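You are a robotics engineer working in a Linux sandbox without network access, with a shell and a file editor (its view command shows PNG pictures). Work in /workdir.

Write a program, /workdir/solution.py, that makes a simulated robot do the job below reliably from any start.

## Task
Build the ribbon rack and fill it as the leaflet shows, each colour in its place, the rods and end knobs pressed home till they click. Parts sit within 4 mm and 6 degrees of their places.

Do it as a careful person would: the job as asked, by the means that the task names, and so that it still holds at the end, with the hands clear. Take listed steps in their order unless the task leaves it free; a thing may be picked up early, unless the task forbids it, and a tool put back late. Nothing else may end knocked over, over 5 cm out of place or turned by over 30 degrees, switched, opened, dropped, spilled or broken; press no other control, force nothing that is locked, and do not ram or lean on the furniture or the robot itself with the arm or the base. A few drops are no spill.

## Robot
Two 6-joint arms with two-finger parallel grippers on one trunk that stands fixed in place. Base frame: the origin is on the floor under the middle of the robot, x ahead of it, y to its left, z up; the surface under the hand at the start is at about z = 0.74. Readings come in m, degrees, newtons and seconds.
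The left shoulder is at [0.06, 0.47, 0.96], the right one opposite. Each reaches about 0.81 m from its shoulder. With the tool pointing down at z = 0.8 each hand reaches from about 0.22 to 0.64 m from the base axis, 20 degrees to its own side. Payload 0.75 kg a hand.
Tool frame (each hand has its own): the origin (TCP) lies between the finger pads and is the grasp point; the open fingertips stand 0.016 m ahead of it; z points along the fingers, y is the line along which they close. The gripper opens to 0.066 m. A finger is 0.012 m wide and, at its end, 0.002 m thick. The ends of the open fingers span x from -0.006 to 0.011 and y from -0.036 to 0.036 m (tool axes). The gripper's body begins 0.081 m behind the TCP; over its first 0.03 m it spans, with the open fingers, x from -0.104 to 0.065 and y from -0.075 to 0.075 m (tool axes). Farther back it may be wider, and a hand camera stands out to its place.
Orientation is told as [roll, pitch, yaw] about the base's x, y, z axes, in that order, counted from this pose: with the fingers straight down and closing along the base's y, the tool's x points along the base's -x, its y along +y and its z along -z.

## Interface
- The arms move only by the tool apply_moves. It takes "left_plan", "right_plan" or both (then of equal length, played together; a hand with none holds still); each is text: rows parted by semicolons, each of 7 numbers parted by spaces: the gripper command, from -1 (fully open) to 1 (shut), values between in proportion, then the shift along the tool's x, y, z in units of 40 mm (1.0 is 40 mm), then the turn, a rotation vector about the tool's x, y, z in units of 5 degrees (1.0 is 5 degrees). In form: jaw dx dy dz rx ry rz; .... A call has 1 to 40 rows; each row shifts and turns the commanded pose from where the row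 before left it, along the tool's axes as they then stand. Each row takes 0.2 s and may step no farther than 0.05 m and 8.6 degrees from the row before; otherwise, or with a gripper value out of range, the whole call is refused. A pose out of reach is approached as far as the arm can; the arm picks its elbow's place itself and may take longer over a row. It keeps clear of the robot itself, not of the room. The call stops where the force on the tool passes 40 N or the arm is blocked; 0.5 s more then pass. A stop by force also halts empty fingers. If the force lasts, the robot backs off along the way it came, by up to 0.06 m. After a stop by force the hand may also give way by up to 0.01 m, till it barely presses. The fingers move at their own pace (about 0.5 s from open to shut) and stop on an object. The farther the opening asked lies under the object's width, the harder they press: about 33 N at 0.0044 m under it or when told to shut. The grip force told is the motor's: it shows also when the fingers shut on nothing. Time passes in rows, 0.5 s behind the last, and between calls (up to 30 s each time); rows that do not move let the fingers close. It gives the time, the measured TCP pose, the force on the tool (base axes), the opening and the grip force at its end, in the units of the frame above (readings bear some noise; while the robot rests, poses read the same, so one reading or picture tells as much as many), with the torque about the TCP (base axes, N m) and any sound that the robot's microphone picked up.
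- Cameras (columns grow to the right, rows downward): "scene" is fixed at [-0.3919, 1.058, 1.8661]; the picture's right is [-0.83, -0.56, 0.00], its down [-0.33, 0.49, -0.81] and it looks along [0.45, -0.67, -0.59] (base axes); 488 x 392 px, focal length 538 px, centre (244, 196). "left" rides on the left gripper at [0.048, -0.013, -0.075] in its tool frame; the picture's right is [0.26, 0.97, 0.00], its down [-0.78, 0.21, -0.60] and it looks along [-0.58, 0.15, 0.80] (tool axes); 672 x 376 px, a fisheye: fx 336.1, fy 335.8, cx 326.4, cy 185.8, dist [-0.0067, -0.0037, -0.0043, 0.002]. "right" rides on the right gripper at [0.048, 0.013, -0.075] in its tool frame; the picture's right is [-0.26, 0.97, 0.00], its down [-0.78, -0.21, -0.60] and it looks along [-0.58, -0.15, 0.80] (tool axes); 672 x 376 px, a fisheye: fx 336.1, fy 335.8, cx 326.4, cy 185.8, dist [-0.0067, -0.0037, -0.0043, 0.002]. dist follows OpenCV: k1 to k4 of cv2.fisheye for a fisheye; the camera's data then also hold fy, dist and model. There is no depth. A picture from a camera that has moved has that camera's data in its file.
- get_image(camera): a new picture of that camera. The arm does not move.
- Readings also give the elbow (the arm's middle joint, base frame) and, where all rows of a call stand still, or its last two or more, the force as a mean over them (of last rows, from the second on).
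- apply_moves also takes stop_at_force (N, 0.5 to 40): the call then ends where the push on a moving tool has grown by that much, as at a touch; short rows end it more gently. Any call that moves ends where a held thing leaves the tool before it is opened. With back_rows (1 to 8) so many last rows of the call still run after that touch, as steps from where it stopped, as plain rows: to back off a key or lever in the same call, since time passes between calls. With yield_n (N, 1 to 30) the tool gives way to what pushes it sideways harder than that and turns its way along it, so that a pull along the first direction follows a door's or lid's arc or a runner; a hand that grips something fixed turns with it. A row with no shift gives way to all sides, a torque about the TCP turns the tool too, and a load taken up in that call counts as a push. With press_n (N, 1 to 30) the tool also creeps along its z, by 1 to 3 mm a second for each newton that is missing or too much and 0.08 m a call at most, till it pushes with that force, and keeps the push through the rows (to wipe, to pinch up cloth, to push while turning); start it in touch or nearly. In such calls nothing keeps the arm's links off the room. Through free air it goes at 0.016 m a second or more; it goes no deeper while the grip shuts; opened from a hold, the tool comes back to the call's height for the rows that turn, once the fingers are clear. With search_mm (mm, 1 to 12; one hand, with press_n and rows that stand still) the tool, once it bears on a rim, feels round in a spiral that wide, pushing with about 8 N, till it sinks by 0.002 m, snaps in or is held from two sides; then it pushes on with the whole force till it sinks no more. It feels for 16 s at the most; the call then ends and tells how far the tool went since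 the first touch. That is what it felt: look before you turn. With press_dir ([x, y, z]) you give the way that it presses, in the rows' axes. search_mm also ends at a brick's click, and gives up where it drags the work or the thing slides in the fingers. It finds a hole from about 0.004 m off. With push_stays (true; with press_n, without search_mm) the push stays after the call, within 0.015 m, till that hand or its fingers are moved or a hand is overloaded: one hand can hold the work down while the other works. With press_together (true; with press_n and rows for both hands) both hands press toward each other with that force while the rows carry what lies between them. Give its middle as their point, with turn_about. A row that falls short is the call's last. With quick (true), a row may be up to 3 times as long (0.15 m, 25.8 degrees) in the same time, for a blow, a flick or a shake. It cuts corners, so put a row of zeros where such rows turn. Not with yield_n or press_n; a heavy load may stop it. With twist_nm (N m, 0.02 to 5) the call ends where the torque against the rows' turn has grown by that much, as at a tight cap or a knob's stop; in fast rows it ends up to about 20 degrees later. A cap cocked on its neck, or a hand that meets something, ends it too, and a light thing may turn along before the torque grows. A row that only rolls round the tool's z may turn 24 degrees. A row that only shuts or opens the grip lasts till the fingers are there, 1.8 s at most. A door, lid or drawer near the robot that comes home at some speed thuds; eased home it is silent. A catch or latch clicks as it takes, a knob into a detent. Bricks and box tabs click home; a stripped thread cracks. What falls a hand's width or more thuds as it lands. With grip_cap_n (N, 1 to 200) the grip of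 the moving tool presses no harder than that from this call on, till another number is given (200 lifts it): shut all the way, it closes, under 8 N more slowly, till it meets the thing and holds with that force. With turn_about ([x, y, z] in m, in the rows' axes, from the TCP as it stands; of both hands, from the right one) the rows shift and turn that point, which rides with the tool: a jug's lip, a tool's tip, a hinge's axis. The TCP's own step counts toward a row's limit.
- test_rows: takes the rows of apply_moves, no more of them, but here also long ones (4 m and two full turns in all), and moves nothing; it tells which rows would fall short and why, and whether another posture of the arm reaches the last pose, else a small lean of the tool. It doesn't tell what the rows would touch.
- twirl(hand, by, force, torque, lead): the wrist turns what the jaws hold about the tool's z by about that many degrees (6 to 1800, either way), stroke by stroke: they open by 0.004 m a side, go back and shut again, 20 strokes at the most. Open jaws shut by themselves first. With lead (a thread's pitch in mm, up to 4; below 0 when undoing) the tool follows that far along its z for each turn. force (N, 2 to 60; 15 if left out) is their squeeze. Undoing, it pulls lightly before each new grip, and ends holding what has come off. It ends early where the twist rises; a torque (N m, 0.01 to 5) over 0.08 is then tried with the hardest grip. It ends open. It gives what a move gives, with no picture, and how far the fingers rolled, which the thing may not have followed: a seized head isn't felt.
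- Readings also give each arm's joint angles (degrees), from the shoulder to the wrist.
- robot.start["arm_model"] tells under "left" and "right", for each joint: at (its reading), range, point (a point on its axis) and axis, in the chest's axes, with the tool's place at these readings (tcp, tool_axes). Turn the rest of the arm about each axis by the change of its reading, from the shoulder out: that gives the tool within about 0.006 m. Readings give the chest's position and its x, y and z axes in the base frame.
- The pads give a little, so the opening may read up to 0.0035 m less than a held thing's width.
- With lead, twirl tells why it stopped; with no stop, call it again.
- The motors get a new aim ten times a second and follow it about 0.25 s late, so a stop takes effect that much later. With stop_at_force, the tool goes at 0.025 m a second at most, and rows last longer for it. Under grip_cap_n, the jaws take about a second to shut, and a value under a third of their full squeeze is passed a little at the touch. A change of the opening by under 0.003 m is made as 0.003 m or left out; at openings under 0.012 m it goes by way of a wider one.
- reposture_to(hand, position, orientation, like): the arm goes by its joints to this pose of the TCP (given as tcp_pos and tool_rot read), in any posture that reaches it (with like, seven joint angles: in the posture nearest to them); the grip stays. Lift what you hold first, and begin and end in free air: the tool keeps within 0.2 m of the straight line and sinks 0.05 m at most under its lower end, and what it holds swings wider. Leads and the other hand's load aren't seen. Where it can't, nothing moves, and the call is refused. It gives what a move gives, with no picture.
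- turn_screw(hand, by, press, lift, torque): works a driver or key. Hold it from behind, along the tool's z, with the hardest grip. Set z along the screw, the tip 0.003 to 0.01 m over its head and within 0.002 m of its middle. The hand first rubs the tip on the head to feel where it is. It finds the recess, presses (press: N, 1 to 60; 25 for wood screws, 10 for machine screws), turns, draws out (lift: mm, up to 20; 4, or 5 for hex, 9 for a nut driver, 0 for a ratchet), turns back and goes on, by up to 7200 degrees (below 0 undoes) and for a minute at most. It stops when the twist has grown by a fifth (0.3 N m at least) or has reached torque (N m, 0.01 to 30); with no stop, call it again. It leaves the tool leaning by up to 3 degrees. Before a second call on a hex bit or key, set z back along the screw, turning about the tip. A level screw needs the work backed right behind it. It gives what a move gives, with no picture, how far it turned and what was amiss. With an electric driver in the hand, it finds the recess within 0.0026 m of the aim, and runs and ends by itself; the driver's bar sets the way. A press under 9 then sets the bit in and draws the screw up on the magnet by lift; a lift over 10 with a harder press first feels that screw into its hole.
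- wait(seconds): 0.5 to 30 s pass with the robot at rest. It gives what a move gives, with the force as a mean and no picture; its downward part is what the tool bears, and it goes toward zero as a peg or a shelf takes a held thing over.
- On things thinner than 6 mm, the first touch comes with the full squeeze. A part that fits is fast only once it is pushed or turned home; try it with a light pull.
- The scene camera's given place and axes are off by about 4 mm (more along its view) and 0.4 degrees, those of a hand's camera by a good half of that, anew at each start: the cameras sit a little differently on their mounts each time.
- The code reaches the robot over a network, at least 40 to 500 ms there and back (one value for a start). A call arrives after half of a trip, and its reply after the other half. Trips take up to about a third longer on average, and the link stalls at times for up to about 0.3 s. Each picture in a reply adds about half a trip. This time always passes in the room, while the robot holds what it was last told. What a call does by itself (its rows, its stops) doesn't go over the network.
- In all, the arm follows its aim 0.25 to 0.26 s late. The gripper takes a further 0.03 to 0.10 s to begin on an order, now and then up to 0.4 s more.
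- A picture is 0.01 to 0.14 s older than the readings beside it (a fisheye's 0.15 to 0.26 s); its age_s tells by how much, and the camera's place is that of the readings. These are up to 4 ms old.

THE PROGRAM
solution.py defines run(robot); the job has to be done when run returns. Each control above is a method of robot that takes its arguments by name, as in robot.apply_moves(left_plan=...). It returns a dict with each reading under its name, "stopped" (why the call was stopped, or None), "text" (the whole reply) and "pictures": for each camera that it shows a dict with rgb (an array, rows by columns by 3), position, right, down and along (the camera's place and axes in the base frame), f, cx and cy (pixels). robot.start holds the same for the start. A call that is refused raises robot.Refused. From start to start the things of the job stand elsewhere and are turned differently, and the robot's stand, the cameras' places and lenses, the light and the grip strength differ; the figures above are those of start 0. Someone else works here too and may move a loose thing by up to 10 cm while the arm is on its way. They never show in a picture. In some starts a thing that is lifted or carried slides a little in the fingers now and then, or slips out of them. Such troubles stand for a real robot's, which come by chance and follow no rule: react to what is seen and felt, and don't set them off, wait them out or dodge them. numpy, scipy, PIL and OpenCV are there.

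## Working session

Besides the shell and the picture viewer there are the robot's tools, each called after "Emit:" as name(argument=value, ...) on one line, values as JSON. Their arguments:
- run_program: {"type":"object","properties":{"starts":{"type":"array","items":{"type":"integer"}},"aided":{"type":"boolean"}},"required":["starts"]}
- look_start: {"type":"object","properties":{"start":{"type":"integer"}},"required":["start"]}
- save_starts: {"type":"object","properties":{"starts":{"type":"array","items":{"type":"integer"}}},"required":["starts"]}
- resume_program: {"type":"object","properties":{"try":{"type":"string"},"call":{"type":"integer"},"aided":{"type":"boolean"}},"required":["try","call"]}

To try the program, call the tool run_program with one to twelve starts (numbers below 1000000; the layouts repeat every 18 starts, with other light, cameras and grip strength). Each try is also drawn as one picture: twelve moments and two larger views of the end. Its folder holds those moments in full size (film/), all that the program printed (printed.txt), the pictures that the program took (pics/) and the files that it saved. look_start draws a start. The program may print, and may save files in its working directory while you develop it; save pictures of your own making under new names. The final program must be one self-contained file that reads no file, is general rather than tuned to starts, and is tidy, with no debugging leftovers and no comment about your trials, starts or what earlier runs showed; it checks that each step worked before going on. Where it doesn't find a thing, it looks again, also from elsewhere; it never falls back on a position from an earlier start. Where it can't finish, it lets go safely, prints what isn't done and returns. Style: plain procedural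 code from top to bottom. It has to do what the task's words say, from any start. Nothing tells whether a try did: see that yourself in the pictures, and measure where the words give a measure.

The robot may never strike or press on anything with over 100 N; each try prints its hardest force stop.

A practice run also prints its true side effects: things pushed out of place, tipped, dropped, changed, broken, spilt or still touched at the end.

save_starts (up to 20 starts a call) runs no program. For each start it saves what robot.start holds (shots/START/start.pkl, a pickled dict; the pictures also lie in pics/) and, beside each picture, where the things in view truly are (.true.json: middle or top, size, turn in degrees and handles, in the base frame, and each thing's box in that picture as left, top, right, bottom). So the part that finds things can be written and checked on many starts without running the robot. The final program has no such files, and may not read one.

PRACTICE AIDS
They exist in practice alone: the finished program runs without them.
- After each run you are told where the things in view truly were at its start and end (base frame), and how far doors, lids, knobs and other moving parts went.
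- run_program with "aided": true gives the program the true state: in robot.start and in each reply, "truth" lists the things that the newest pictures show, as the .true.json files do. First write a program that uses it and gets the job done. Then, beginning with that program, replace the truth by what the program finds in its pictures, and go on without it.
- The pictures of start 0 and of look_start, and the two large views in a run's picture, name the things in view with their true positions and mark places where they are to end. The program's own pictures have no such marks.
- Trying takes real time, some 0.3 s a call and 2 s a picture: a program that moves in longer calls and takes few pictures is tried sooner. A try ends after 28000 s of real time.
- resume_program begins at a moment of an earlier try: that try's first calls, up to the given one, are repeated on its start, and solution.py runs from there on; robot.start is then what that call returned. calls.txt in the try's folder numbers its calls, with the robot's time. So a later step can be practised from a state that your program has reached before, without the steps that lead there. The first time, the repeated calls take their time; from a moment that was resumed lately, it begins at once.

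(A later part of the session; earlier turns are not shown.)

```bash
cd /workdir/w; cat p6_plan.py p7_grasp.py
```

```text
# ---------------------------------------------------------------- free space

def depths(solid, points):
    """About how far points, in a solid's frame, lie outside it."""
    if "planes" in solid:
        return (points @ solid["planes"].T - solid["offsets"]).max(1)
    along = (points - solid["start"]) @ solid["axis"]
    across = np.linalg.norm(points - solid["start"] - np.outer(along, solid["axis"]), axis=1)
    return np.maximum(across - solid["radius"], np.maximum(-along, along - solid["length"]))


def skin(form):
    """Points spread over a shape's surface."""
    if "skin" not in form:
        found = []
        for solid in form["solids"]:
            cell, corners = np.clip(solid["reach"] / 6, 4 * MM, 14 * MM), solid["corners"]
            parts = np.linspace(0, 1, int(2 * solid["reach"] / cell) + 2)[:, None, None, None]
            points = np.vstack([corners, (corners[:, None] * parts + corners * (1 - parts)).reshape(-1, 3)])
            points = points[depths(solid, points) > -MM]
            found.append(points[np.unique((points / cell).round(), axis=0, return_index=True)[1]])
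        form["skin"] = np.vstack(found)
    return form["skin"]


def solids_of(parts):
    """The solids of some shapes at their poses, each with the room's pose in its frame; their middles and reaches."""
    found = [(solid, inverse(T), apply(T, solid["centre"])) for form, T in parts for solid in form["solids"]]
    return found, np.array([middle for _, _, middle in found]), np.array([solid["reach"] for solid, _, _ in found])


def obstacles(hand, but=()):
    """The solids that a hand has to keep clear of."""
    return solids_of([(thing["shape"], where(name)) for name, thing in things.items()
                      if thing["shape"] and not lost(name) and not riding(name, hand) and name not in but])


def hand_points(hand, opening, loaded=False):
    """Points of a hand and, if loaded, of what it holds, in the tool's frame."""
    points = [skin(things[hand]["shape"])]
    points += [skin(things[f"{hand} finger {side}"]["shape"]) + Y * side * opening / 2 for side in (-1, 1)]
    points += [apply(thing["pose"], skin(thing["shape"])) for name, thing in things.items()
               if loaded and thing["parent"] == hand and not name.startswith(hand)]
    return np.vstack(points)


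def clearance(points, around, enough=0.03, floor=TABLE):
    """How far points of the room stay from the table and from some obstacles, up to enough."""
    solids, middles, reaches = around
    least = min(enough, points[:, 2].min() - floor)
    outside = np.maximum(np.maximum(points.min(0) - middles, middles - points.max(0)), 0)
    for k in np.flatnonzero(np.linalg.norm(outside, axis=1) < reaches + enough):
        least = min(least, depths(solids[k][0], apply(solids[k][1], points)).min())
    return least


def arm_gap(hand, T, other_tool):
    """The distance between the middle lines of the two forearms and wrists, with the tools at these poses."""
    lines, parts = [], np.linspace(0, 1, 8)[:, None]
    for one, P in ((hand, T), (OTHER[hand], other_tool)):
        elbow, wrist = links(one, joints_for(one, P))[1][2:4]
        lines.append(np.vstack([wrist + (end - wrist) * parts for end in (elbow, apply(P, -0.08 * Z))]))
    return np.linalg.norm(lines[0][:, None] - lines[1], axis=2).min()


def raised(hand, T, height):
    """A pose lifted to a height, and drawn toward the shoulder where the arm needs that."""
    T = moved(T, Z * max(0, height - T[2, 3]))
    inward = unit((shoulder(hand) - T[:3, 3]) * [1, 1, 0])
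    return next((P for P in (moved(T, inward * k * 0.01) for k in range(20)) if ease(hand, P) > 2), T)


def route(hand, T, opening):
    """The lowest path to a pose that keeps well clear of everything."""
    here, around = where(hand), obstacles(hand)
    points, best = hand_points(hand, opening, True), None
    away = []
    if not held_by(hand) and clearance(apply(here, points), around) < 6 * MM:
        away = line(here, here @ shift(0, 0, -35), 18)
        here = away[-1]
    wanted = min([0.02] + [clearance(apply(P, points), around) - 2 * MM for P in (here, T)])
    gap = min([0.165] + [arm_gap(hand, P, where(OTHER[hand])) - 5 * MM for P in (here, T)])
    for height in (0, 0.86, 0.91, 0.96, 1.01, 1.06)[3 * any(map(lost, HOLDERS)):]:
        over = [raised(hand, P, height) if P[2, 3] < height else P for P in (here, T)]
        path = sweep(hand, *over)
        path = line(here, over[0], 35) * (over[0] is not here) + path + line(over[1], T, 35) * (over[1] is not T)
        checks = [blend(A, B, part) for A, B in zip([here] + path, path) for part in (0.5, 1)]
        spare = min(clearance(apply(P, points), around) - min(0.02, wanted + 0.15 * min(apart(P, here)[0], apart(P, T)[0]))
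                    for P in checks)
        spare = min([spare] + [(arm_gap(hand, P, where(OTHER[hand])) - gap) / 2 for P in path])
        if best is None or spare > best[0]:
            best = spare, path
        if spare >= 0:
            break
    return away + best[1]


def travel(goals, openings=None):
    """Takes hands to their goals through free space."""
    openings = openings or {}
    drive({hand: route(hand, T, max(arms[hand]["gap"], openings.get(hand, 0))) for hand, T in goals.items()}, openings)
    for hand, T in goals.items():
        if apart(where(hand), T)[0] > 0.03:
            raise Trouble(f"the {hand} hand has not got where it should")


def make_room(hand):
    """Takes a hand up to its own side."""
    T = tool_pose([0.3, -0.36 * SIDE[hand], 1.03], 20 * SIDE[hand], 10)
    if apart(where(hand), T)[0] > 0.03:
        travel({hand: T})


def clear_way(hand, T):
    """Takes the other hand away if it is near the way to a pose."""
    if min(arm_gap(hand, P, where(OTHER[hand])) for P in sweep(hand, where(hand), T)[1:] + [T]) < 0.2:
        make_room(OTHER[hand])


def gaze(target, distance, azimuth, slant):
    """The tool's pose at which its camera has a target in the clear part of its picture."""
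    R = tool_pose(target, azimuth, slant - 27)
    return R @ pose(None, -turn(Y, -27) @ Z * distance) @ shift(-48, 0, 75)


def bearing(hand, point):
    """The direction in which a point lies from a hand's shoulder."""
    way = point - shoulder(hand)
    return np.arctan2(way[1], way[0]) / DEG


def hand_solids(hand, G, opening):
    """A hand's solids as obstacles, with its tool at G."""
    parts = [(things[hand]["shape"], G)]
    parts += [(things[f"{hand} finger {side}"]["shape"], G @ pose(None, Y * side * opening / 2)) for side in (-1, 1)]
    return solids_of(parts)


def in_the_way(eye, target, around):
    """Whether an obstacle stands between an eye and a point, some way short of that point."""
    ray, length = unit(target - eye)[None], np.linalg.norm(target - eye) - 0.035
    return any(crosses(solid, apply(T, eye), ray @ T[:3, :3].T, np.array([length]))[0] for solid, T, _ in around[0])


def plan_gaze(hand, target, distance, azimuth, slant, other_tools=()):
    """A pose with a clear view of a target, near to the wanted one. other_tools: where the other hand will be."""
    other = OTHER[hand]
    groups = [obstacles(hand, [name for name in things if other_tools and riding(name, other)])]
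    groups += [hand_solids(other, T, OPEN) for T in other_tools]
    points, best = hand_points(hand, arms[hand]["gap"], True), (0, None)
    for cost, further, swung, tilted in sorted((further / 0.5 + abs(swung) / 200 + abs(tilted) / 120, further, swung, tilted)
                                               for further in (0, 0.05, 0.11) for swung in range(-90, 91, 15)
                                               for tilted in (-30, -15, 0, 12)):
        T = gaze(target, distance + further, azimuth + swung, slant + tilted)
        worth = min(ease(hand, T) / 15, 1) * np.exp(-cost)
        if worth > best[0]:
            worth *= min([(clearance(apply(T, points), group, 0.05) - 0.02) / 0.03 for group in groups]
                         + [(arm_gap(hand, T, P) - 0.16) / 0.05 for P in other_tools])
        if worth > best[0]:
            worth *= 0.3 if any(in_the_way(apply(T, [0.048, 0, -0.075]), target, group) for group in groups) else 1
            best = max(best, (worth, T), key=lambda option: option[0])
    if best[1] is None:
        raise Trouble(f"the {hand} hand finds no place to look from")
    return best[1]


# ---------------------------------------------------------------- grasps
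# A grasp is the tool's pose in a part's frame. A style is a grasp with the part's width there and a cost;
# it stands for all the grasps that the part's symmetries make of it.

ROLLS = [pose(turn(Y, angle)) for angle in range(0, 360, 10)]
RELEASE = 10 * MM      # by so much the fingers open to let go


def style(place, yaw, lean, depth, width, cost, side=np.eye(4), play=17, last=True):
    """place: the point between the pads, in mm; depth: how far that lies ahead of the TCP; last: the part may
    be put in its place by this grasp."""
    G = shift(*place) @ side @ tool_pose((0, 0, 0), yaw, lean) @ shift(-2.5, 0, -depth)
    return {"grasp": G, "width": width * MM, "opening": min(OPEN, (width + play) * MM), "cost": cost + depth / 80, "last": last}


def styles(name):
    """The ways to hold a part, those that put it in its place first, and its symmetries."""
    if name in SPOOLS:
        return ([style((0, 0, 0), 90, lean, depth, 55.4, abs(lean - 15) / 200)
                 for lean, depth in ((0, 1), (12, 1), (22, 1), (22, 6), (45, 11), (60, 11))],
                ROLLS + [R @ pose(turn(X, 180)) for R in ROLLS])
    if name in KNOBS:
        return [style((0, -1, 0), yaw, lean, depth, 25.6, abs(lean - 35) / 300) for yaw in (90, -90)
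                for lean, depth in ((0, 11), (20, 8), (20, 12), (35, 8), (35, 13), (50, 10), (50, 14))], ROLLS
    if name in RODS:
        end = ROD_ENDS[RODS.index(name)]
        return ([style((0, -18, 0), 90, lean, depth, 11.4, abs(35 - lean) / 200) for lean, depth in ((20, 8), (35, 9), (50, 11))]
                + [style((0, -4, 0), -90, lean, depth, 21.4, 0, last=False) for lean, depth in ((0, 5), (15, 5), (30, 7), (15, 10))]
                + [style((0, -s, 0), yaw, lean, depth, 11.4, abs(30 - lean) / 200, last=False) for s in (37, end - 37)
                   for yaw in (90, -90) for lean, depth in ((0, 11), (20, 11), (35, 6))]), ROLLS
    if name == "upright":
        return [style((12, 0, 85), 0, lean, 3, 18.8, abs(lean - 25) / 200, play=26)
                for lean in (0, 15, 25, 35, 45)], [np.eye(4)]
    return ([style((0, y, 0), 90, lean, 8, 13.8, 0) for y, leans in ((-56, (0, 12, 24, 37, 50)), (56, (0, 12))) for lean in leans]
            + [style((0, y, 0), 90, lean, 6, 13.8, 0, last=False) for y, lean in ((0, 0), (0, 20), (0, 40), (52, 30))]
            + [style((0, y, 0), yaw, lean, 11, 13.8, 0, pose(turn(Y, 90)), 12, False)
               for y in (-24, 24) for yaw in (90, -90) for lean in (0, 20, 40)]), [np.eye(4), pose(turn(Z, 180))]


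def merit(hand, T, points, around):
    """From below 0 (not possible) to 1: how well a tool pose, and the way to it along the fingers, suits a hand."""
    eased = ease(hand, T)
    if eased > 0:
        eased = min(eased, ease(hand, T @ shift(0, 0, -50)) + 5)
    if eased <= 0:
        return -1
    clear = min(clearance(apply(T @ shift(0, 0, -back), points), around, 0.012) + back * 0.1 * MM for back in (0, 20, 45))
    roots = clearance(apply(T, points[points[:, 2] < -0.03]), around)
    return min(eased / 30, 1) ** 0.5 * np.clip(min((clear - 0.5 * MM) / (4 * MM), (roots - 4 * MM) / (12 * MM)), -1, 1)


def grasp_options(hand, name, T, ways, play=OPEN):
    """For each of some styles, with the part at T and the fingers open by no more than some play: its merit
    and its best grasp."""
    before = {key: things[name][key] for key in ("parent", "pose")}
    things[name].update(parent=None, pose=T)
    around, beside = (obstacles(hand, family(OTHER[hand]) + but) for but in ([], [name]))
    things[name].update(before)
    options, symmetries = [], styles(name)[1]
    for way in ways:
        points, shut = (hand_points(hand, gap) for gap in (min(way["opening"], way["width"] + play), way["width"]))
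        best = -1, way["grasp"]
        for G in sorted((S @ way["grasp"] for S in symmetries), key=lambda G: (T @ G)[2, 2]):
            most = np.exp(-way["cost"] - 0.4 * (1 + (T @ G)[2, 2]))
            if most > best[0] and (T @ G)[2, 2] < -0.2:
                worth = min(merit(hand, T @ G, points, around), clearance(apply(T @ G, shut), beside, 4 * MM) / (4 * MM) + 0.1)
                best = max(best, (most * worth, G), key=lambda option: option[0])
        options.append(dict(way, merit=best[0], grasp=best[1]))
    return options


def meeting(grasps):
    """The best pose in the air for a part that both hands hold by these grasps, and its merit."""
    left, right = (grasps[hand][:3, 2] for hand in HANDS)
    own = np.column_stack([unit(left + right), unit(left - right), np.cross(unit(left + right), unit(left - right))])
    level = np.column_stack([-Z, -Y, np.cross(Z, Y)])
    poses = [pose(turn(Y, -ahead) @ turn(Z, yaw) @ turn(X, bank) @ level @ own.T, [x, 0, 0.99])
             for x in (0.33, 0.39) for ahead in (0, 25) for yaw in (-30, 0, 30) for bank in (-15, 15)]
    merits = [min(ease(hand, T @ G @ shift(0, 0, -back)) for hand, G in grasps.items() for back in (0, 70)) for T in poses]
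    return poses[int(np.argmax(merits))], max(merits) / 30


def plan_passing(name, giver, starts, ends, least):
    """The best way, if better than least, to pass a part from one of some grasps to one of some others."""
    taker, up, best = OTHER[giver], pose(None, 2 * Z), (least, None)
    for a in sorted(starts, key=lambda way: -way["merit"]):
        around = hand_solids(giver, up @ a["grasp"], a["width"] + 0.008)
        for b in sorted(ends, key=lambda way: -way["merit"]):
            points = hand_points(taker, b["opening"])
            most = 0.6 * min(a["merit"], b["merit"]) + 0.05 * (a["merit"] + b["merit"])
            for G in (S @ b["grasp"] for S in styles(name)[1][::2 if name != "bar" else 1]):
                if most <= best[0] or min(a["merit"], b["merit"]) <= 0 or not -0.5 < G[:3, 2] @ a["grasp"][:3, 2] < 0.6:
                    continue
                clear = clearance(apply(up @ G, points), around)
                bodies = clearance(apply(up @ G, points[points[:, 2] < -0.04]), around, 0.05)
                worth = most * min(1, clear / (5 * MM), (bodies - 0.01) / 0.03)
                if worth > best[0]:
                    T, room = meeting({giver: a["grasp"], taker: G})
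                    if worth * min(room, 1) > best[0]:
                        best = worth * min(room, 1), [(giver, a, a["grasp"], None), (taker, dict(b, grasp=G), b["grasp"], T)]
    return best


def plan_carry(name, goal, hands):
    """How to get a part to its goal in one of these hands: a list of steps, each a hand, a style with the
    grasp to take, the grasp as it is counted from then on, and the pose at which the part is passed over.
    Also gives whether these steps get that far; if not, they only change the hold on the part."""
    ways, holder = styles(name)[0], things[name]["parent"]
    ends = {hand: grasp_options(hand, name, goal, [way for way in ways if way["last"]], RELEASE) for hand in hands}
    if holder in HANDS:
        gap = arms[holder]["gap"]
        held = {"grasp": on(name, holder), "width": gap, "opening": min(OPEN, gap + RELEASE), "cost": 0, "merit": 1}
        starts = {holder: [held], OTHER[holder]: []}
        direct = [(holder, held, grasp_options(holder, name, goal, [held])[0])] * (holder in hands)
    else:
        starts = {hand: grasp_options(hand, name, where(name), ways) for hand in HANDS}
        direct = [(hand, a, b) for hand in hands for a, b in zip(starts[hand], ends[hand])]
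    best = max([(0.02, None)] + [(min(a["merit"], b["merit"]), [(hand, a, b["grasp"], None)]) for hand, a, b in direct],
               key=lambda plan: plan[0])
    for taker in hands if best[0] < 0.3 else ():
        best = max(best, plan_passing(name, OTHER[taker], starts[OTHER[taker]], ends[taker], best[0]), key=lambda plan: plan[0])
    if best[1]:
        return best[1], True
    if holder in HANDS:
        best = plan_passing(name, holder, [held], [dict(way, merit=np.exp(-way["cost"])) for way in ways], 0.02)
    else:
        best = max([best] + [(a["merit"], [(hand, a, a["grasp"], None)]) for hand in HANDS for a in starts[hand]],
                   key=lambda plan: plan[0])
    if not best[1]:
        raise Trouble(f"there is no way to carry the {name}")
    return best[1], False


def plan_brace(spot, other_tool):
    """The left tool's pose on the upright at which its shut fingertips bear on the back, at or near a spot.
    other_tool: where the right hand will be."""
    U, points = where("upright"), hand_points("left", 0)
    around = obstacles("left", family("right") + ["upright"])
    other = hand_solids("right", other_tool, arms["right"]["gap"])
    plate, roots, best = things["upright"]["shape"]["solids"][0], points[points[:, 2] < -0.03], (0, None)
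    for lower in (0, 0.02, 0.04, 0.06):
        for yaw in range(-135, -29, 15):
            for lean in (45, 55, 65, 75):
                T = tool_pose((0, 0, 0), yaw, lean)
                turned = apply(T, points)
                tip = turned[np.argmin(turned[:, 1] + 9 * (points[:, 2] < 0.01))]
                T = moved(T, np.array([spot[0], UPRIGHT_HALF * MM, spot[2] - lower]) - tip)
                most = np.exp(-abs(yaw + 90) / 300 - lower / 0.04)
                if most > best[0] and spot[2] - lower > 0.025:
                    worth = min(merit("left", U @ T, points, around), depths(plate, apply(T, roots)).min() / 0.02,
                                (clearance(apply(U @ T, roots), other, 0.06) - 0.01) / 0.03)
                    best = max(best, (most * worth, T), key=lambda option: option[0])
    if best[1] is None:
        raise Trouble("the left hand cannot get behind the upright")
    return best[1]
```

```bash
cd /workdir/w; cat p8_job.py harness.py build.py; cat full.py x11.py ed.py off.py tx.py t19.py
```

```text
# ---------------------------------------------------------------- looking round

def nearest_hand(point):
    """The hand that looks at a point best: an empty one, and the nearer."""
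    return min(HANDS, key=lambda hand: np.linalg.norm(shoulder(hand) - point) + 0.3 * bool(held_by(hand)))


def view_of(point, distance, swung=0, hand=None):
    """Takes a picture of a point from above. Gives it unfitted."""
    hand = hand or nearest_hand(point)
    clear_way(hand, gaze(point, distance, bearing(hand, point) + swung, 35))
    T = plan_gaze(hand, point, distance, bearing(hand, point) + swung, 35)
    travel({hand: T}, {} if held_by(hand) else {hand: OPEN})
    return snap(hand)


def survey():
    """Finds the mat, the tray and the base, and reads the spools' colours."""
    spots = {"left": np.array([0.45, 0.26, TABLE]), "right": np.array([0.45, -0.38, TABLE])}
    for number, (azimuth, slant) in enumerate(((0, 27), (-25, 35), (25, 35), (0, 15), (-45, 40), (45, 40))):
        if number >= 3 and not lost("mat") and not lost("tray") and all(things[name]["sure"] for name in SPOOLS):
            break
        travel({hand: gaze(spots[hand], 0.42, azimuth, slant) for hand in HANDS})
        for hand, name, middle in (("left", "mat", -0.1 * Y), ("right", "tray", 0 * Y)):
            view = snap(hand)
            follow(view, [name])
            if seen(view, name, 0.7, 30) or find_holder(view, name, spots[hand] - middle, range(-30, 31, 5)):
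                spots[hand] = apply(where(name), middle)
                if name == "tray":
                    read_colours(view)
    if lost("mat") or lost("tray"):
        raise Trouble("the mat or the tray is not in sight")
    world["middle"] = (apply(where("mat"), -0.0965 * Y) + where("tray")[:3, 3]) / 2
    put("stand", None, pose(None, world["middle"]), spread(0, 0))
    things["base"]["pose"] = pose(None, world["middle"])
    things["bar"]["pose"] = where("mat") @ shift(*BAR_HOME)
    locate("base")
    compare_arms()
    locate("bar")


def compare_arms():
    """Lets both hands find the base, which tells how the arms stand to each other."""
    for hand in HANDS:
        at = arms[hand]["at"]
        world["cov"][at, at][10:13, 10:13] += np.eye(3) * (5 * MM) ** 2
    for hand in sorted(HANDS, key=lambda hand: hand != nearest_hand(where("base")[:3, 3])):
        for swung in (0, 25, -25):
            spot = where("base")[:3, 3]
            if find_holder(view_of(spot, 0.33, swung, hand), "base", spot, heading(where("base")) + np.arange(-10, 11, 5)):
                break


def recognise(view, name, spot):
    """Whether a picture shows a thing: where it was, in its holder that has been moved, or by itself."""
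    carrier = root(name)
    follow(view, [name])
    if carrier in HOLDERS and (lost(name) or agreement(view["marks"], carrier)[1] < 0.7 or carrier not in view["marks"]):
        bare = carrier == "base" and family("base") == ["base"]
        yaws = range(0, 180, 6) if bare else heading(where(carrier)) + np.arange(-45, 46, 5)
        if not find_holder(view, carrier, spot + where(carrier)[:3, 3] - where(name)[:3, 3], yaws):
            return False
    if name in HOLDERS or (not lost(name) and seen(view, name, 0.7, 10)):
        return True
    return find_loose(view, name, spot)


def locate(name):
    """Finds a thing: looks where it last was, from several sides, and then all over the table."""
    last = where(name)[:3, 3]
    last = np.array([np.clip(last[0], 0.3, 0.62), last[1], min(last[2], TABLE + 0.03)])
    others = sorted((world["middle"] + [x, y, 0] for x in (-0.08, 0.1) for y in (-0.5, -0.3, -0.1, 0.1, 0.3, 0.5)),
                    key=lambda spot: np.linalg.norm(spot - last))
    big = name in HOLDERS or name == "upright"
    for spot, swung in [(last, 0), (last, 40), (last, -40)] + [(spot, 0) for spot in others]:
        if not recognise(view_of(spot, 0.38 if big else 0.3, swung), name, spot):
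            continue
        spot = where(name)[:3, 3]
        for swung in (-30, 30):
            if recognise(view_of(spot, 0.33 if big else 0.2, swung), name, spot) and np.linalg.norm(where(name)[:3, 3] - spot) < 0.02:
                return
    raise Trouble(f"the {name} is not in sight")


# ---------------------------------------------------------------- placing the base
# The base is drawn over the table, till both arms reach all of the rack.

BRIDGE = BASE_SIZE[1] - SLOT_Y - SLOT_HALF
DRAG, DRAG_RADIUS = 8.0, 0.09      # the base's friction in N, and its lever about the middle
PINCH_TWIST = 27                   # by so many degrees the fingers turn on the base before it turns with them


def rack_ease(B):
    """How easily the arms reach the farthest places of a rack whose base lies at B, and the nearest past the slab."""
    needs = [("left", [tool_pose((0.026, 0.075, 0.09), 0, lean) for lean in (15, 30, 45)])]
    for x, z in ((-0.058, 0.045), (0.087, 0.115)):
        needs.append(("left", [tool_pose((x, 0.097, z), yaw, lean) for yaw in (-60, -75, -90) for lean in (45, 55)]))
        needs.append(("right", [pose(turn(Y, -roll), (x, 0.046, z)) @ tool_pose((0, 0, 0), 90, 22) for roll in (0, 20, 40)]))
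    nearest = apply(B, np.array([BAR_X, BAR_Y - BAR_LEGS, 0]) * MM)[0] / MM
    return min([nearest - 230] + [max(ease(hand, B @ T) for T in poses) for hand, poses in needs])


def level_pose(x, y, yaw):
    return pose(turn(Z, yaw), [x, y, TABLE + BASE_SIZE[2] * MM])


def slide_path(corners):
    """Poses of the base, close together, along a line through some (x, y, yaw)."""
    path = []
    for a, b in zip(corners, corners[1:]):
        count = int(max(np.hypot(*np.subtract(b, a)[:2]) / 0.01, abs(b[2] - a[2]) / 5)) + 1
        path += [level_pose(*values) for values in np.linspace(a, b, count + 1)[1:]]
    return path


def plan_slide():
    """The way to a pose of the base at which the rack is in easy reach."""
    B, middle = where("base"), world["middle"]
    here = np.array([B[0, 3], B[1, 3], heading(B)])
    points = skin(things["base"]["shape"])
    points = points[(points[:, 2] < -0.015) & (abs(points[:, :2]) > [0.115, 0.105]).any(1)]
    around = obstacles("base", family("left") + family("right"))

    def room(T):
        return clearance(apply(moved(T, Z * 0.002), points), around, 0.02, 0)

    goals = [(x, y, yaw) for x in middle[0] + np.arange(-0.085, 0.021, 0.015) for y in middle[1] + np.arange(-0.07, 0.071, 0.01)
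             for yaw in range(-20, 21, 10)]
    worths = [min(rack_ease(level_pose(*goal)), 32) - 40 * np.hypot(*(goal - here)[:2]) - abs(goal[2]) / 10
              - abs(wrap(goal[2] - here[2])) / 20 - 1500 * max(0, 0.014 - room(level_pose(*goal))) for goal in goals]
    goal = np.array(goals[int(np.argmax(worths))])
    if 60 < here[2] - goal[2] or here[2] - goal[2] < -130:
        here[2] = here[2] % 360
    ways = [[here, goal]]
    ways += [[here, (x, y, here[2]), (x, y, goal[2]), goal] for x in middle[0] - np.array([0.03, 0.06])
             for y in middle[1] + np.arange(-0.03, 0.031, 0.01)]
    paths = [slide_path(corners) for corners in ways]
    return max(paths, key=lambda path: min(0.012, *map(room, path[2:] + path[-1:])) - len(path) * 2e-4)


def bridge_grips():
    """The ways to pinch the strip between the base's slot and its edge."""
    middle = (SLOT_Y + SLOT_HALF + BASE_SIZE[1]) / 2
    return [style((SLOT_X + x, middle, -8), yaw, lean, 8, BRIDGE, abs(lean - 25) / 100 + abs(x) / 150, play=7)
            for lean in (-20, 0, 15, 30, 45) for yaw in (0, 180) for x in (0, -25, 25)]


def drag_to(hand, goal):
    """Draws the base a short way, leading by the force and the torque that its friction takes."""
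    B, G = where("base"), on("base", hand)
    twist = to_twist(inverse(B) @ goal)
    drag = unit([twist[0], twist[1], twist[5] * DRAG_RADIUS]) * DRAG
    push_with(hand, B[:3, :2] @ drag[:2], B[:3, 3], Z * drag[2] * DRAG_RADIUS)
    arms[hand]["weight"] = 2
    hand_over("base", hand)
    try:
        drive({hand: [T @ G for T in line(B, goal, 6, 2.5)]}, rest=1, free=False)
    finally:
        push_with(hand)
        things["base"].update(parent=None, pose=where("base"))
    if not find_pinched(hand) or apart(where("base"), goal)[0] > 0.05:
        raise Trouble("the base has not followed the hand")
    log("   drag", tw(on("base", hand)).round(1), "short", tw(inverse(where("base")) @ goal).round(1), "base", tw(where("base")).round(1), "T", world["reply"][hand + "_wrist_torque"], "gap %.1f" % (arms[hand]["gap"] / MM))


def find_pinched(hand):
    """Looks how the base has turned between the fingers."""
    B, pinch = where("base"), on("base", hand)[:3, 3]
    turned = [B @ pose(turn(Z, angle), pinch) @ pose(None, -pinch) for angle in (0, -7, 7, -14, 14)]
    things["base"]["lost"], view = True, snap(hand)
    try_poses(view, "base", [level_pose(*T[:2, 3], heading(T)) for T in turned], level(3, 3, 0.5, 0.5))
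    return seen(view, "base", 0.65, 40)


def release_base(hand, way):
    """Turns the fingers square to the slot again, so that they cannot jam in it, and takes them out."""
    arms[hand]["weight"] = 0
    reset_aim(hand, arms[hand]["aim"], 1.5)
    for _ in range(3):
        G = pose(way["grasp"][:3, :3], on("base", hand)[:3, 3])
        drive({hand: line(where(hand), where("base") @ G, 6, 4)}, free=False)
        if arms[hand]["gap"] < way["width"] + MM:
            break
        find_pinched(hand)
    log("   release", tw(on("base", hand)).round(1), "gap %.1f" % (arms[hand]["gap"] / MM))
    grip(hand, max(way["opening"], arms[hand]["gap"] + 4 * MM))
    move(hand, where(hand) @ shift(0, 0, -45), 8)
    put("base", None, level_pose(*where("base")[:2, 3], heading(where("base"))), spread([2, 2, 0.1], [0.05, 0.05, 1]))


def slide_base(path):
    """Draws the base along as much of a path as one hand can follow."""
    options, around = [], obstacles("base", family("left") + family("right"))
    yawed = np.cumsum([wrap(heading(B) - heading(A)) for A, B in zip([where("base")] + path, path)])
    for hand in HANDS:
        for way in bridge_grips():
            G, points = way["grasp"], hand_points(hand, way["opening"])
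            tools = [B @ pose(turn(Z, np.clip(yaw, -PINCH_TWIST, PINCH_TWIST)) @ G[:3, :3], G[:3, 3]) for B, yaw in zip(path, yawed)]
            eases = np.minimum.accumulate([min(ease(hand, where("base") @ G @ shift(0, 0, -back)) for back in (0, 30))]
                                          + [min(ease(hand, T), ease(hand, B @ G)) for B, T in zip(path, tools)])
            count = 0
            while count < len(path) and eases[count + 1] > 8 and clearance(apply(tools[count], points), around) > 4 * MM:
                count += 1
            options.append((count + min(eases[count], 20) / 5 - 4 * way["cost"], count, hand, way))
    _, count, hand, way = max(options, key=lambda option: option[0])
    if count < 1:
        raise Trouble("no hand reaches the base's slot")
    log("   slide", hand, count, "of", len(path), tw(way["grasp"]).round())
    make_room(OTHER[hand])
    travel({hand: raised(hand, where("base") @ way["grasp"], TABLE + 0.1)}, {hand: way["opening"]})
    for back in (28, 0):
        unsettle("base", 2, 1)
        view = look(hand, ["base"])
        if not seen(view, "base", 0.65, 60) or not seen(view, "base", 0.4, 30, [HOLLOW]):
            raise Trouble("the base is not where it was")
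        move(hand, where("base") @ way["grasp"] @ shift(0, 0, -back), 15 if back else 6)
    try:
        grip(hand, 0, 4)
        if abs(arms[hand]["gap"] - way["width"] + MM) > 3 * MM:
            raise Trouble("the base is not between the fingers")
        for last in list(range(4, count - 1, 5)) + [count - 1]:
            drag_to(hand, path[last])
    finally:
        release_base(hand, way)
    for name in HOLDERS:
        unsettle(name, 3, 1)
    look(hand, ["base"])


def place_base():
    for attempt in range(8):
        if rack_ease(where("base")) > (22 if attempt < 3 else 14) and abs(heading(where("base"))) < 30:
            return
        try:
            slide_base(plan_slide())
        except Trouble as trouble:
            print(f"base: {trouble}")
            locate("base")
    raise Trouble("the base would not come within reach")


# ---------------------------------------------------------------- dev harness
import pickle, time, traceback, base64, zlib
np.set_printoptions(precision=2, suppress=True, linewidth=200)
LOG, TXT = [], open('log.txt', 'w')
def log(*a): print(*a, file=TXT, flush=True)
def tw(T): return to_twist(T) * np.r_[[1e3] * 3, [1 / DEG] * 3]
def wtw(A, B):
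    "B relative to A, in room axes"
    return np.r_[(B[:3, 3] - A[:3, 3]) * 1e3, rotation_vector(B[:3, :3] @ A[:3, :3].T) / DEG]
def sup(view): return ' '.join(f"{n.replace('finger','f').replace('spool ','s').replace(' ','').replace('left','').replace('right','')}:{c:.0f}/{s:.2f}" for n,m in view['marks'].items() for c,s in [support(m)] if 'finger' not in n or s<0.85)
def dump():
    return pickle.dumps(({n: {k: v for k, v in t.items() if k != 'shape'} | {'colour': t['shape'] and t['shape']['colour']} for n, t in things.items()}, arms, {k: v for k, v in world.items() if k not in ('robot', 'reply')}))
def undump(b):
    T, A, W = pickle.loads(b)
    new = np.concatenate([np.r_[things[n]['at']] for n in T] + [np.r_[arms[h]['at']] for h in A]); old = np.concatenate([np.r_[t.pop('at')] for t in list(T.values()) + list(A.values())])
    C = np.zeros_like(world['cov']); C[np.ix_(new, new)] = W['cov'][np.ix_(old, old)]; W['cov'] = C
    for n, t in T.items():
        c = t.pop('colour'); things[n].update(t)
        if c: things[n]['shape']['colour'] = c
    for h in A: arms[h].update(A[h])
    world.update(W)
class Rec:
    def __init__(s, robot): s.robot = robot; s.start = robot.start; s.Refused = robot.Refused; s.n = CALL0; s.p = 0
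    def __getattr__(s, name):
        def f(**kw):
            r = getattr(s.robot, name)(**kw); s.n += 1
            if name == 'get_image':
                p = dict(r['pictures'][kw['camera']]); cv2.imwrite(f'v{s.n:04d}.png', p.pop('rgb')[:, :, ::-1])
                LOG.append(dict(n=s.n, name=name, hand=kw['camera'], picture=p, truth=r.get('truth')))
            else:
                LOG.append(dict(n=s.n, name=name, kw=kw, reply={k: v for k, v in r.items() if k != 'pictures'}, aim={h: arms[h]['aim'] for h in HANDS}, ways={h: arms[h]['ways'] for h in HANDS}))
                snd = [l for l in r['text'].split('\n') if 'sound' in l.lower() or 'hear' in l.lower()]
                if snd or r['stopped']: log('  #%d' % s.n, 'STOP' if r['stopped'] else '', r['stopped'] or '', *snd)
            return r
        return f
CALL0 = 0
_make_view, _follow, _drive, _try_poses = make_view, follow, drive, try_poses
def make_view(hand, picture):
    v = _make_view(hand, picture); v['log'] = LOG[-1]; v['log']['state'] = zlib.compress(dump(), 1) if KEEP else None; return v
KEEP = True
def follow(view, names):
    _follow(view, names); view['log']['marks'] = view['marks']; view['log']['names'] = list(names); log('  #%d' % view['log']['n'], view['hand'][0], 'see', sup(view))
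def try_poses(view, name, candidates, cov):
    r = _try_poses(view, name, candidates, cov); view['log']['marks'] = view['marks']; log('  #%d' % view['log']['n'], view['hand'][0], 'see try', name, len(candidates), tw(where(name)).round(), sup(view)); return r
def drive(paths, *a, **k):
    _drive(paths, *a, **k); r = world['reply']
    for h, p in paths.items():
        log('  #%d' % world['robot'].n, h[0], 't%.0f' % r['clock'], 'n%d' % len(p), 'at', (where(h)[:3, 3] * 1e3).round(0), 'err', wtw(p[-1], where(h)).round(1) if p else '', 'F', r[h + '_wrist_force'], 'gap %.1f' % (r[h + '_finger_gap'] * 1e3), 'g', r[h + '_grip_force'])
def mark(tag):
    n = world['robot'].n; log('==', tag, 'call', n); open(f'state{n}.pkl', 'wb').write(dump())
def run(robot):
    t = time.time(); robot = Rec(robot)
    try:
        start_arms(robot); add_parts()
        if STATE: undump(zlib.decompress(base64.b64decode(STATE))); take_reply(robot.start)
        main()
    except Exception:
        log(traceback.format_exc()); print(traceback.format_exc()[-600:])
    finally:
        mark('end'); pickle.dump(LOG, open('log.pkl', 'wb')); print('calls', robot.n, 'real %.0f' % (time.time() - t))
"""build.py EXP [RUN CALL]: dev build of solution.py"""
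import sys,glob,base64,zlib
s=''.join(open(f).read() for f in sorted(glob.glob('/workdir/w/p[1-9]_*.py')))+open('/workdir/w/harness.py').read()
st='None'
if len(sys.argv)>2:
    run=glob.glob(f'/workdir/runs/{sys.argv[2]}*')[0]
    st=repr(base64.b64encode(zlib.compress(open(f'{run}/state{sys.argv[3]}.pkl','rb').read())))+f'\nCALL0 = {sys.argv[3]}'
s+=f'STATE = {st}\n'+open(f'/workdir/w/{sys.argv[1]}.py').read()
compile(s,'s','exec'); open('/workdir/solution.py','w').write(s)
def main():
    job()
def main():
    list_places()
    for name in list(places):
        if not in_place(name): install(name)
        else: things[name]["fast"] = True
    for hand in HANDS: make_room(hand)
def sub(f,a,b,n=1):
    s=open(f).read(); assert s.count(a)>=1,(f,a); assert n==0 or s.count(a)==1,('many',f,a); open(f,'w').write(s.replace(a,b))
def between(f,a,b,new):
    s=open(f).read(); i=s.index(a); j=s.index(b,i) if b else len(s); open(f,'w').write(s[:i]+new+s[j:])
import sys,pickle,time,os; os.environ['OPENBLAS_NUM_THREADS']='1'; sys.path.insert(0,'/workdir/w')
from mont import mont
import glob
exec(compile(''.join(open(f).read() for f in sorted(glob.glob('/workdir/w/p[1-9]_*.py'))),'core','exec'))
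np.set_printoptions(precision=2,suppress=True,linewidth=170)
def overlay(view,sc=2,text=''):
    im=cv2.resize(np.clip(view['image'][:,:,::-1],0,255).astype(np.uint8),None,fx=sc,fy=sc,interpolation=cv2.INTER_CUBIC)
    for m in view['marks'].values():
        for u0,u1,k,g in m:
            cv2.circle(im,(int((u0+.5)*sc*8-4),int((u1+.5)*sc*8-4)),9,((0,255,0) if k!=1 else (255,255,0)) if g else ((0,0,255) if k!=1 else (255,0,255)),-1,cv2.LINE_AA,3)
    im=cv2.rotate(im,cv2.ROTATE_180); cv2.putText(im,text,(5,18),0,0.6,(0,255,255),1); return im
def sup(view): return ' '.join(f"{n.replace('finger','f').replace('spool ','s').replace(' ','')}:{c:.0f}/{s:.2f}" for n,m in view['marks'].items() for c,s in [support(m)])
class Geo:
    """collects edge residuals and solves for offsets of faces"""
    def __init__(s): s.rows=[]; s.cols={}
    def add(s,v,width=6):
        names=[n for n in v['marks'] if seen(v,n)]
        if not names: return
        e=visible_edges(v,names); eye=v['hand']+' eye'
        off,sc=edge_candidates(v,e,names,np.full(len(e['kind']),float(width)))
        sl=edge_slopes(v,e,[on(eye,n) for n in names])[1][:,:3]*MM
        for i in range(len(sc)):
            n=names[e['thing'][i]]
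            if 'finger' in n or sc[i,0]<0.3 or sc[i,1]>0.7*sc[i,0]: continue
            E=things[n]['shape']['edges']; p=e['local'][i]; d=np.linalg.norm(E[:,:3]-p,axis=1); k=d.argmin(); p=p/MM; kind=n.split()[0]; row={}
            def radial():
                if kind=='bar': c=np.array([0,np.sign(p[1])*50,p[2]])
                elif kind=='upright': c=min([np.array([x,p[1],z]) for x,z in ROD_HOLES],key=lambda c:np.linalg.norm(c-p))
                elif kind=='base': c=np.array([BAR_X,BAR_Y+np.sign(p[1]-BAR_Y)*BAR_LEGS,0])
                else: c=np.array([0,p[1],0])
                return c,unit(p-c),np.linalg.norm(p-c)
            if d[k]<1e-7: faces=[E[k,6:9],E[k,9:12]]
            else: faces=[None]
            for j,f in enumerate(faces):
                c,u,r=radial()
                if f is None or (j==1 and abs(abs(f@u)-1)<1e-4 and r<30 and (kind in('rod','knob','spool') or r<6)):
                    row[kind,'r',round(r,1)]=sl[i]@u
                    if kind in('upright','base'):
                        for a in ((0,2) if kind=='upright' else (0,1)): row[kind,'hole%.0f,%.0f'%(c[0],c[1]),'xyz'[a]]=sl[i][a]
                else:
                    g=f*np.sign(f[abs(f).argmax()]); row[kind,str(g.round(1)+0),round(g@p,1)]=sl[i]@g
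            s.rows.append((row,off[i,0]))
    def solve(s,only=None):
        keys=sorted({k for r,_ in s.rows for k in r},key=str); ix={k:i for i,k in enumerate(keys)}
        A=np.zeros((len(s.rows),len(keys))); b=np.array([o for _,o in s.rows])
        for i,(r,_) in enumerate(s.rows):
            for k,x in r.items(): A[i,ix[k]]=x
        x=np.zeros(len(keys))
        for c in (5,3,2,1,.6,.6):
            w=1/(1+((b-A@x)/c)**2)**2; H=A.T@(A*w[:,None])+np.eye(len(keys))*0.3; x=np.linalg.solve(H,A.T@(w*b))
        sd=np.sqrt(np.diag(np.linalg.inv(H))); last=None
        for k,d,e in zip(keys,x,sd):
            if e<0.6 and (not only or k[0] in only):
                if k[0]!=last: print('\n'+k[0],end=': '); last=k[0]
                print(k[1],k[2],'%+.2f'%d,end=' | ')
        print()
import zlib,types
def undump(b):
    T, A, W = pickle.loads(b)
    new = np.concatenate([np.r_[things[n]['at']] for n in T] + [np.r_[arms[h]['at']] for h in A]); old = np.concatenate([np.r_[t.pop('at')] for t in list(T.values()) + list(A.values())])
    C = np.zeros_like(world['cov']); C[np.ix_(new, new)] = W['cov'][np.ix_(old, old)]; W['cov'] = C
    for n, t in T.items():
        c = t.pop('colour'); things[n].update(t)
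        if c and things[n]['shape']: things[n]['shape']['colour'] = c
    for h in A: arms[h].update(A[h])
    world.update(W)
def log(*a): print(*a)
def mark(t): pass
def state(rn,n):
    run=glob.glob(f'/workdir/runs/{rn}*')[0]
    start_filter(pickle.load(open('/workdir/shots/7/start.pkl','rb'))); add_parts(); undump(open(f'{run}/state{n}.pkl','rb').read()); list_places()
_logs={}
def runlog(rn):
    run=glob.glob(f'/workdir/runs/{rn}*')[0]
    if run not in _logs: _logs[run]={e['n']:e for e in pickle.load(open(run+'/log.pkl','rb'))}
    return run,_logs[run]
def load(rn,n):
    "the filter as it was at picture n of a run, and the view"
    run,L=runlog(rn); e=L[n]
    start_filter(pickle.load(open('/workdir/shots/7/start.pkl','rb'))); add_parts(); undump(zlib.decompress(e['state']))
    p=dict(e['picture']); p['rgb']=cv2.imread(f'{run}/v{n:04d}.png')[:,:,::-1]
    return make_view(e['hand'],p)
def tw(T): return to_twist(T) * np.r_[[1e3] * 3, [1 / DEG] * 3]
from off import *
run,L=runlog(sys.argv[1])
for n in map(int,sys.argv[2:]):
    r=L[n]['reply']; print(n,[f'{k}: {v}'[:260] for k,v in r.items() if not any(k.endswith(x) for x in ('tcp_pos','tool_rot','force','torque','gap','elbow','text','clock','position','axes')) and v is not None])
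from off import *
import re
for s in (217,229,232,220,219,222,224,230,216,221):
    rn=f'026_start{s}'; txt=open(f'/workdir/runs/{rn}/log.txt').read()
    n=int(re.search(r'== done knob 3 call (\d+)',txt).group(1)); state(rn,n)
    name='bar'; ways=styles(name)[0]; goal=place_of(name)
    print(s,'base',tw(where('base')).round()[[0,1,5]],'end',np.array([w['merit'] for w in grasp_options('right',name,goal,ways[:7],RELEASE)]),np.array([w['merit'] for w in grasp_options('left',name,goal,ways[:7],RELEASE)]),end=' ')
    t=time.time()
    try: print([(h,'%.2f'%w['merit'],[i for i,x in enumerate(ways) if any(np.allclose(S@x['grasp'],w['grasp']) for S in styles(name)[1])]) for h,w,c,m in plan_carry(name,goal,HANDS)],round(time.time()-t,1))
    except Trouble as e: print(e)
```

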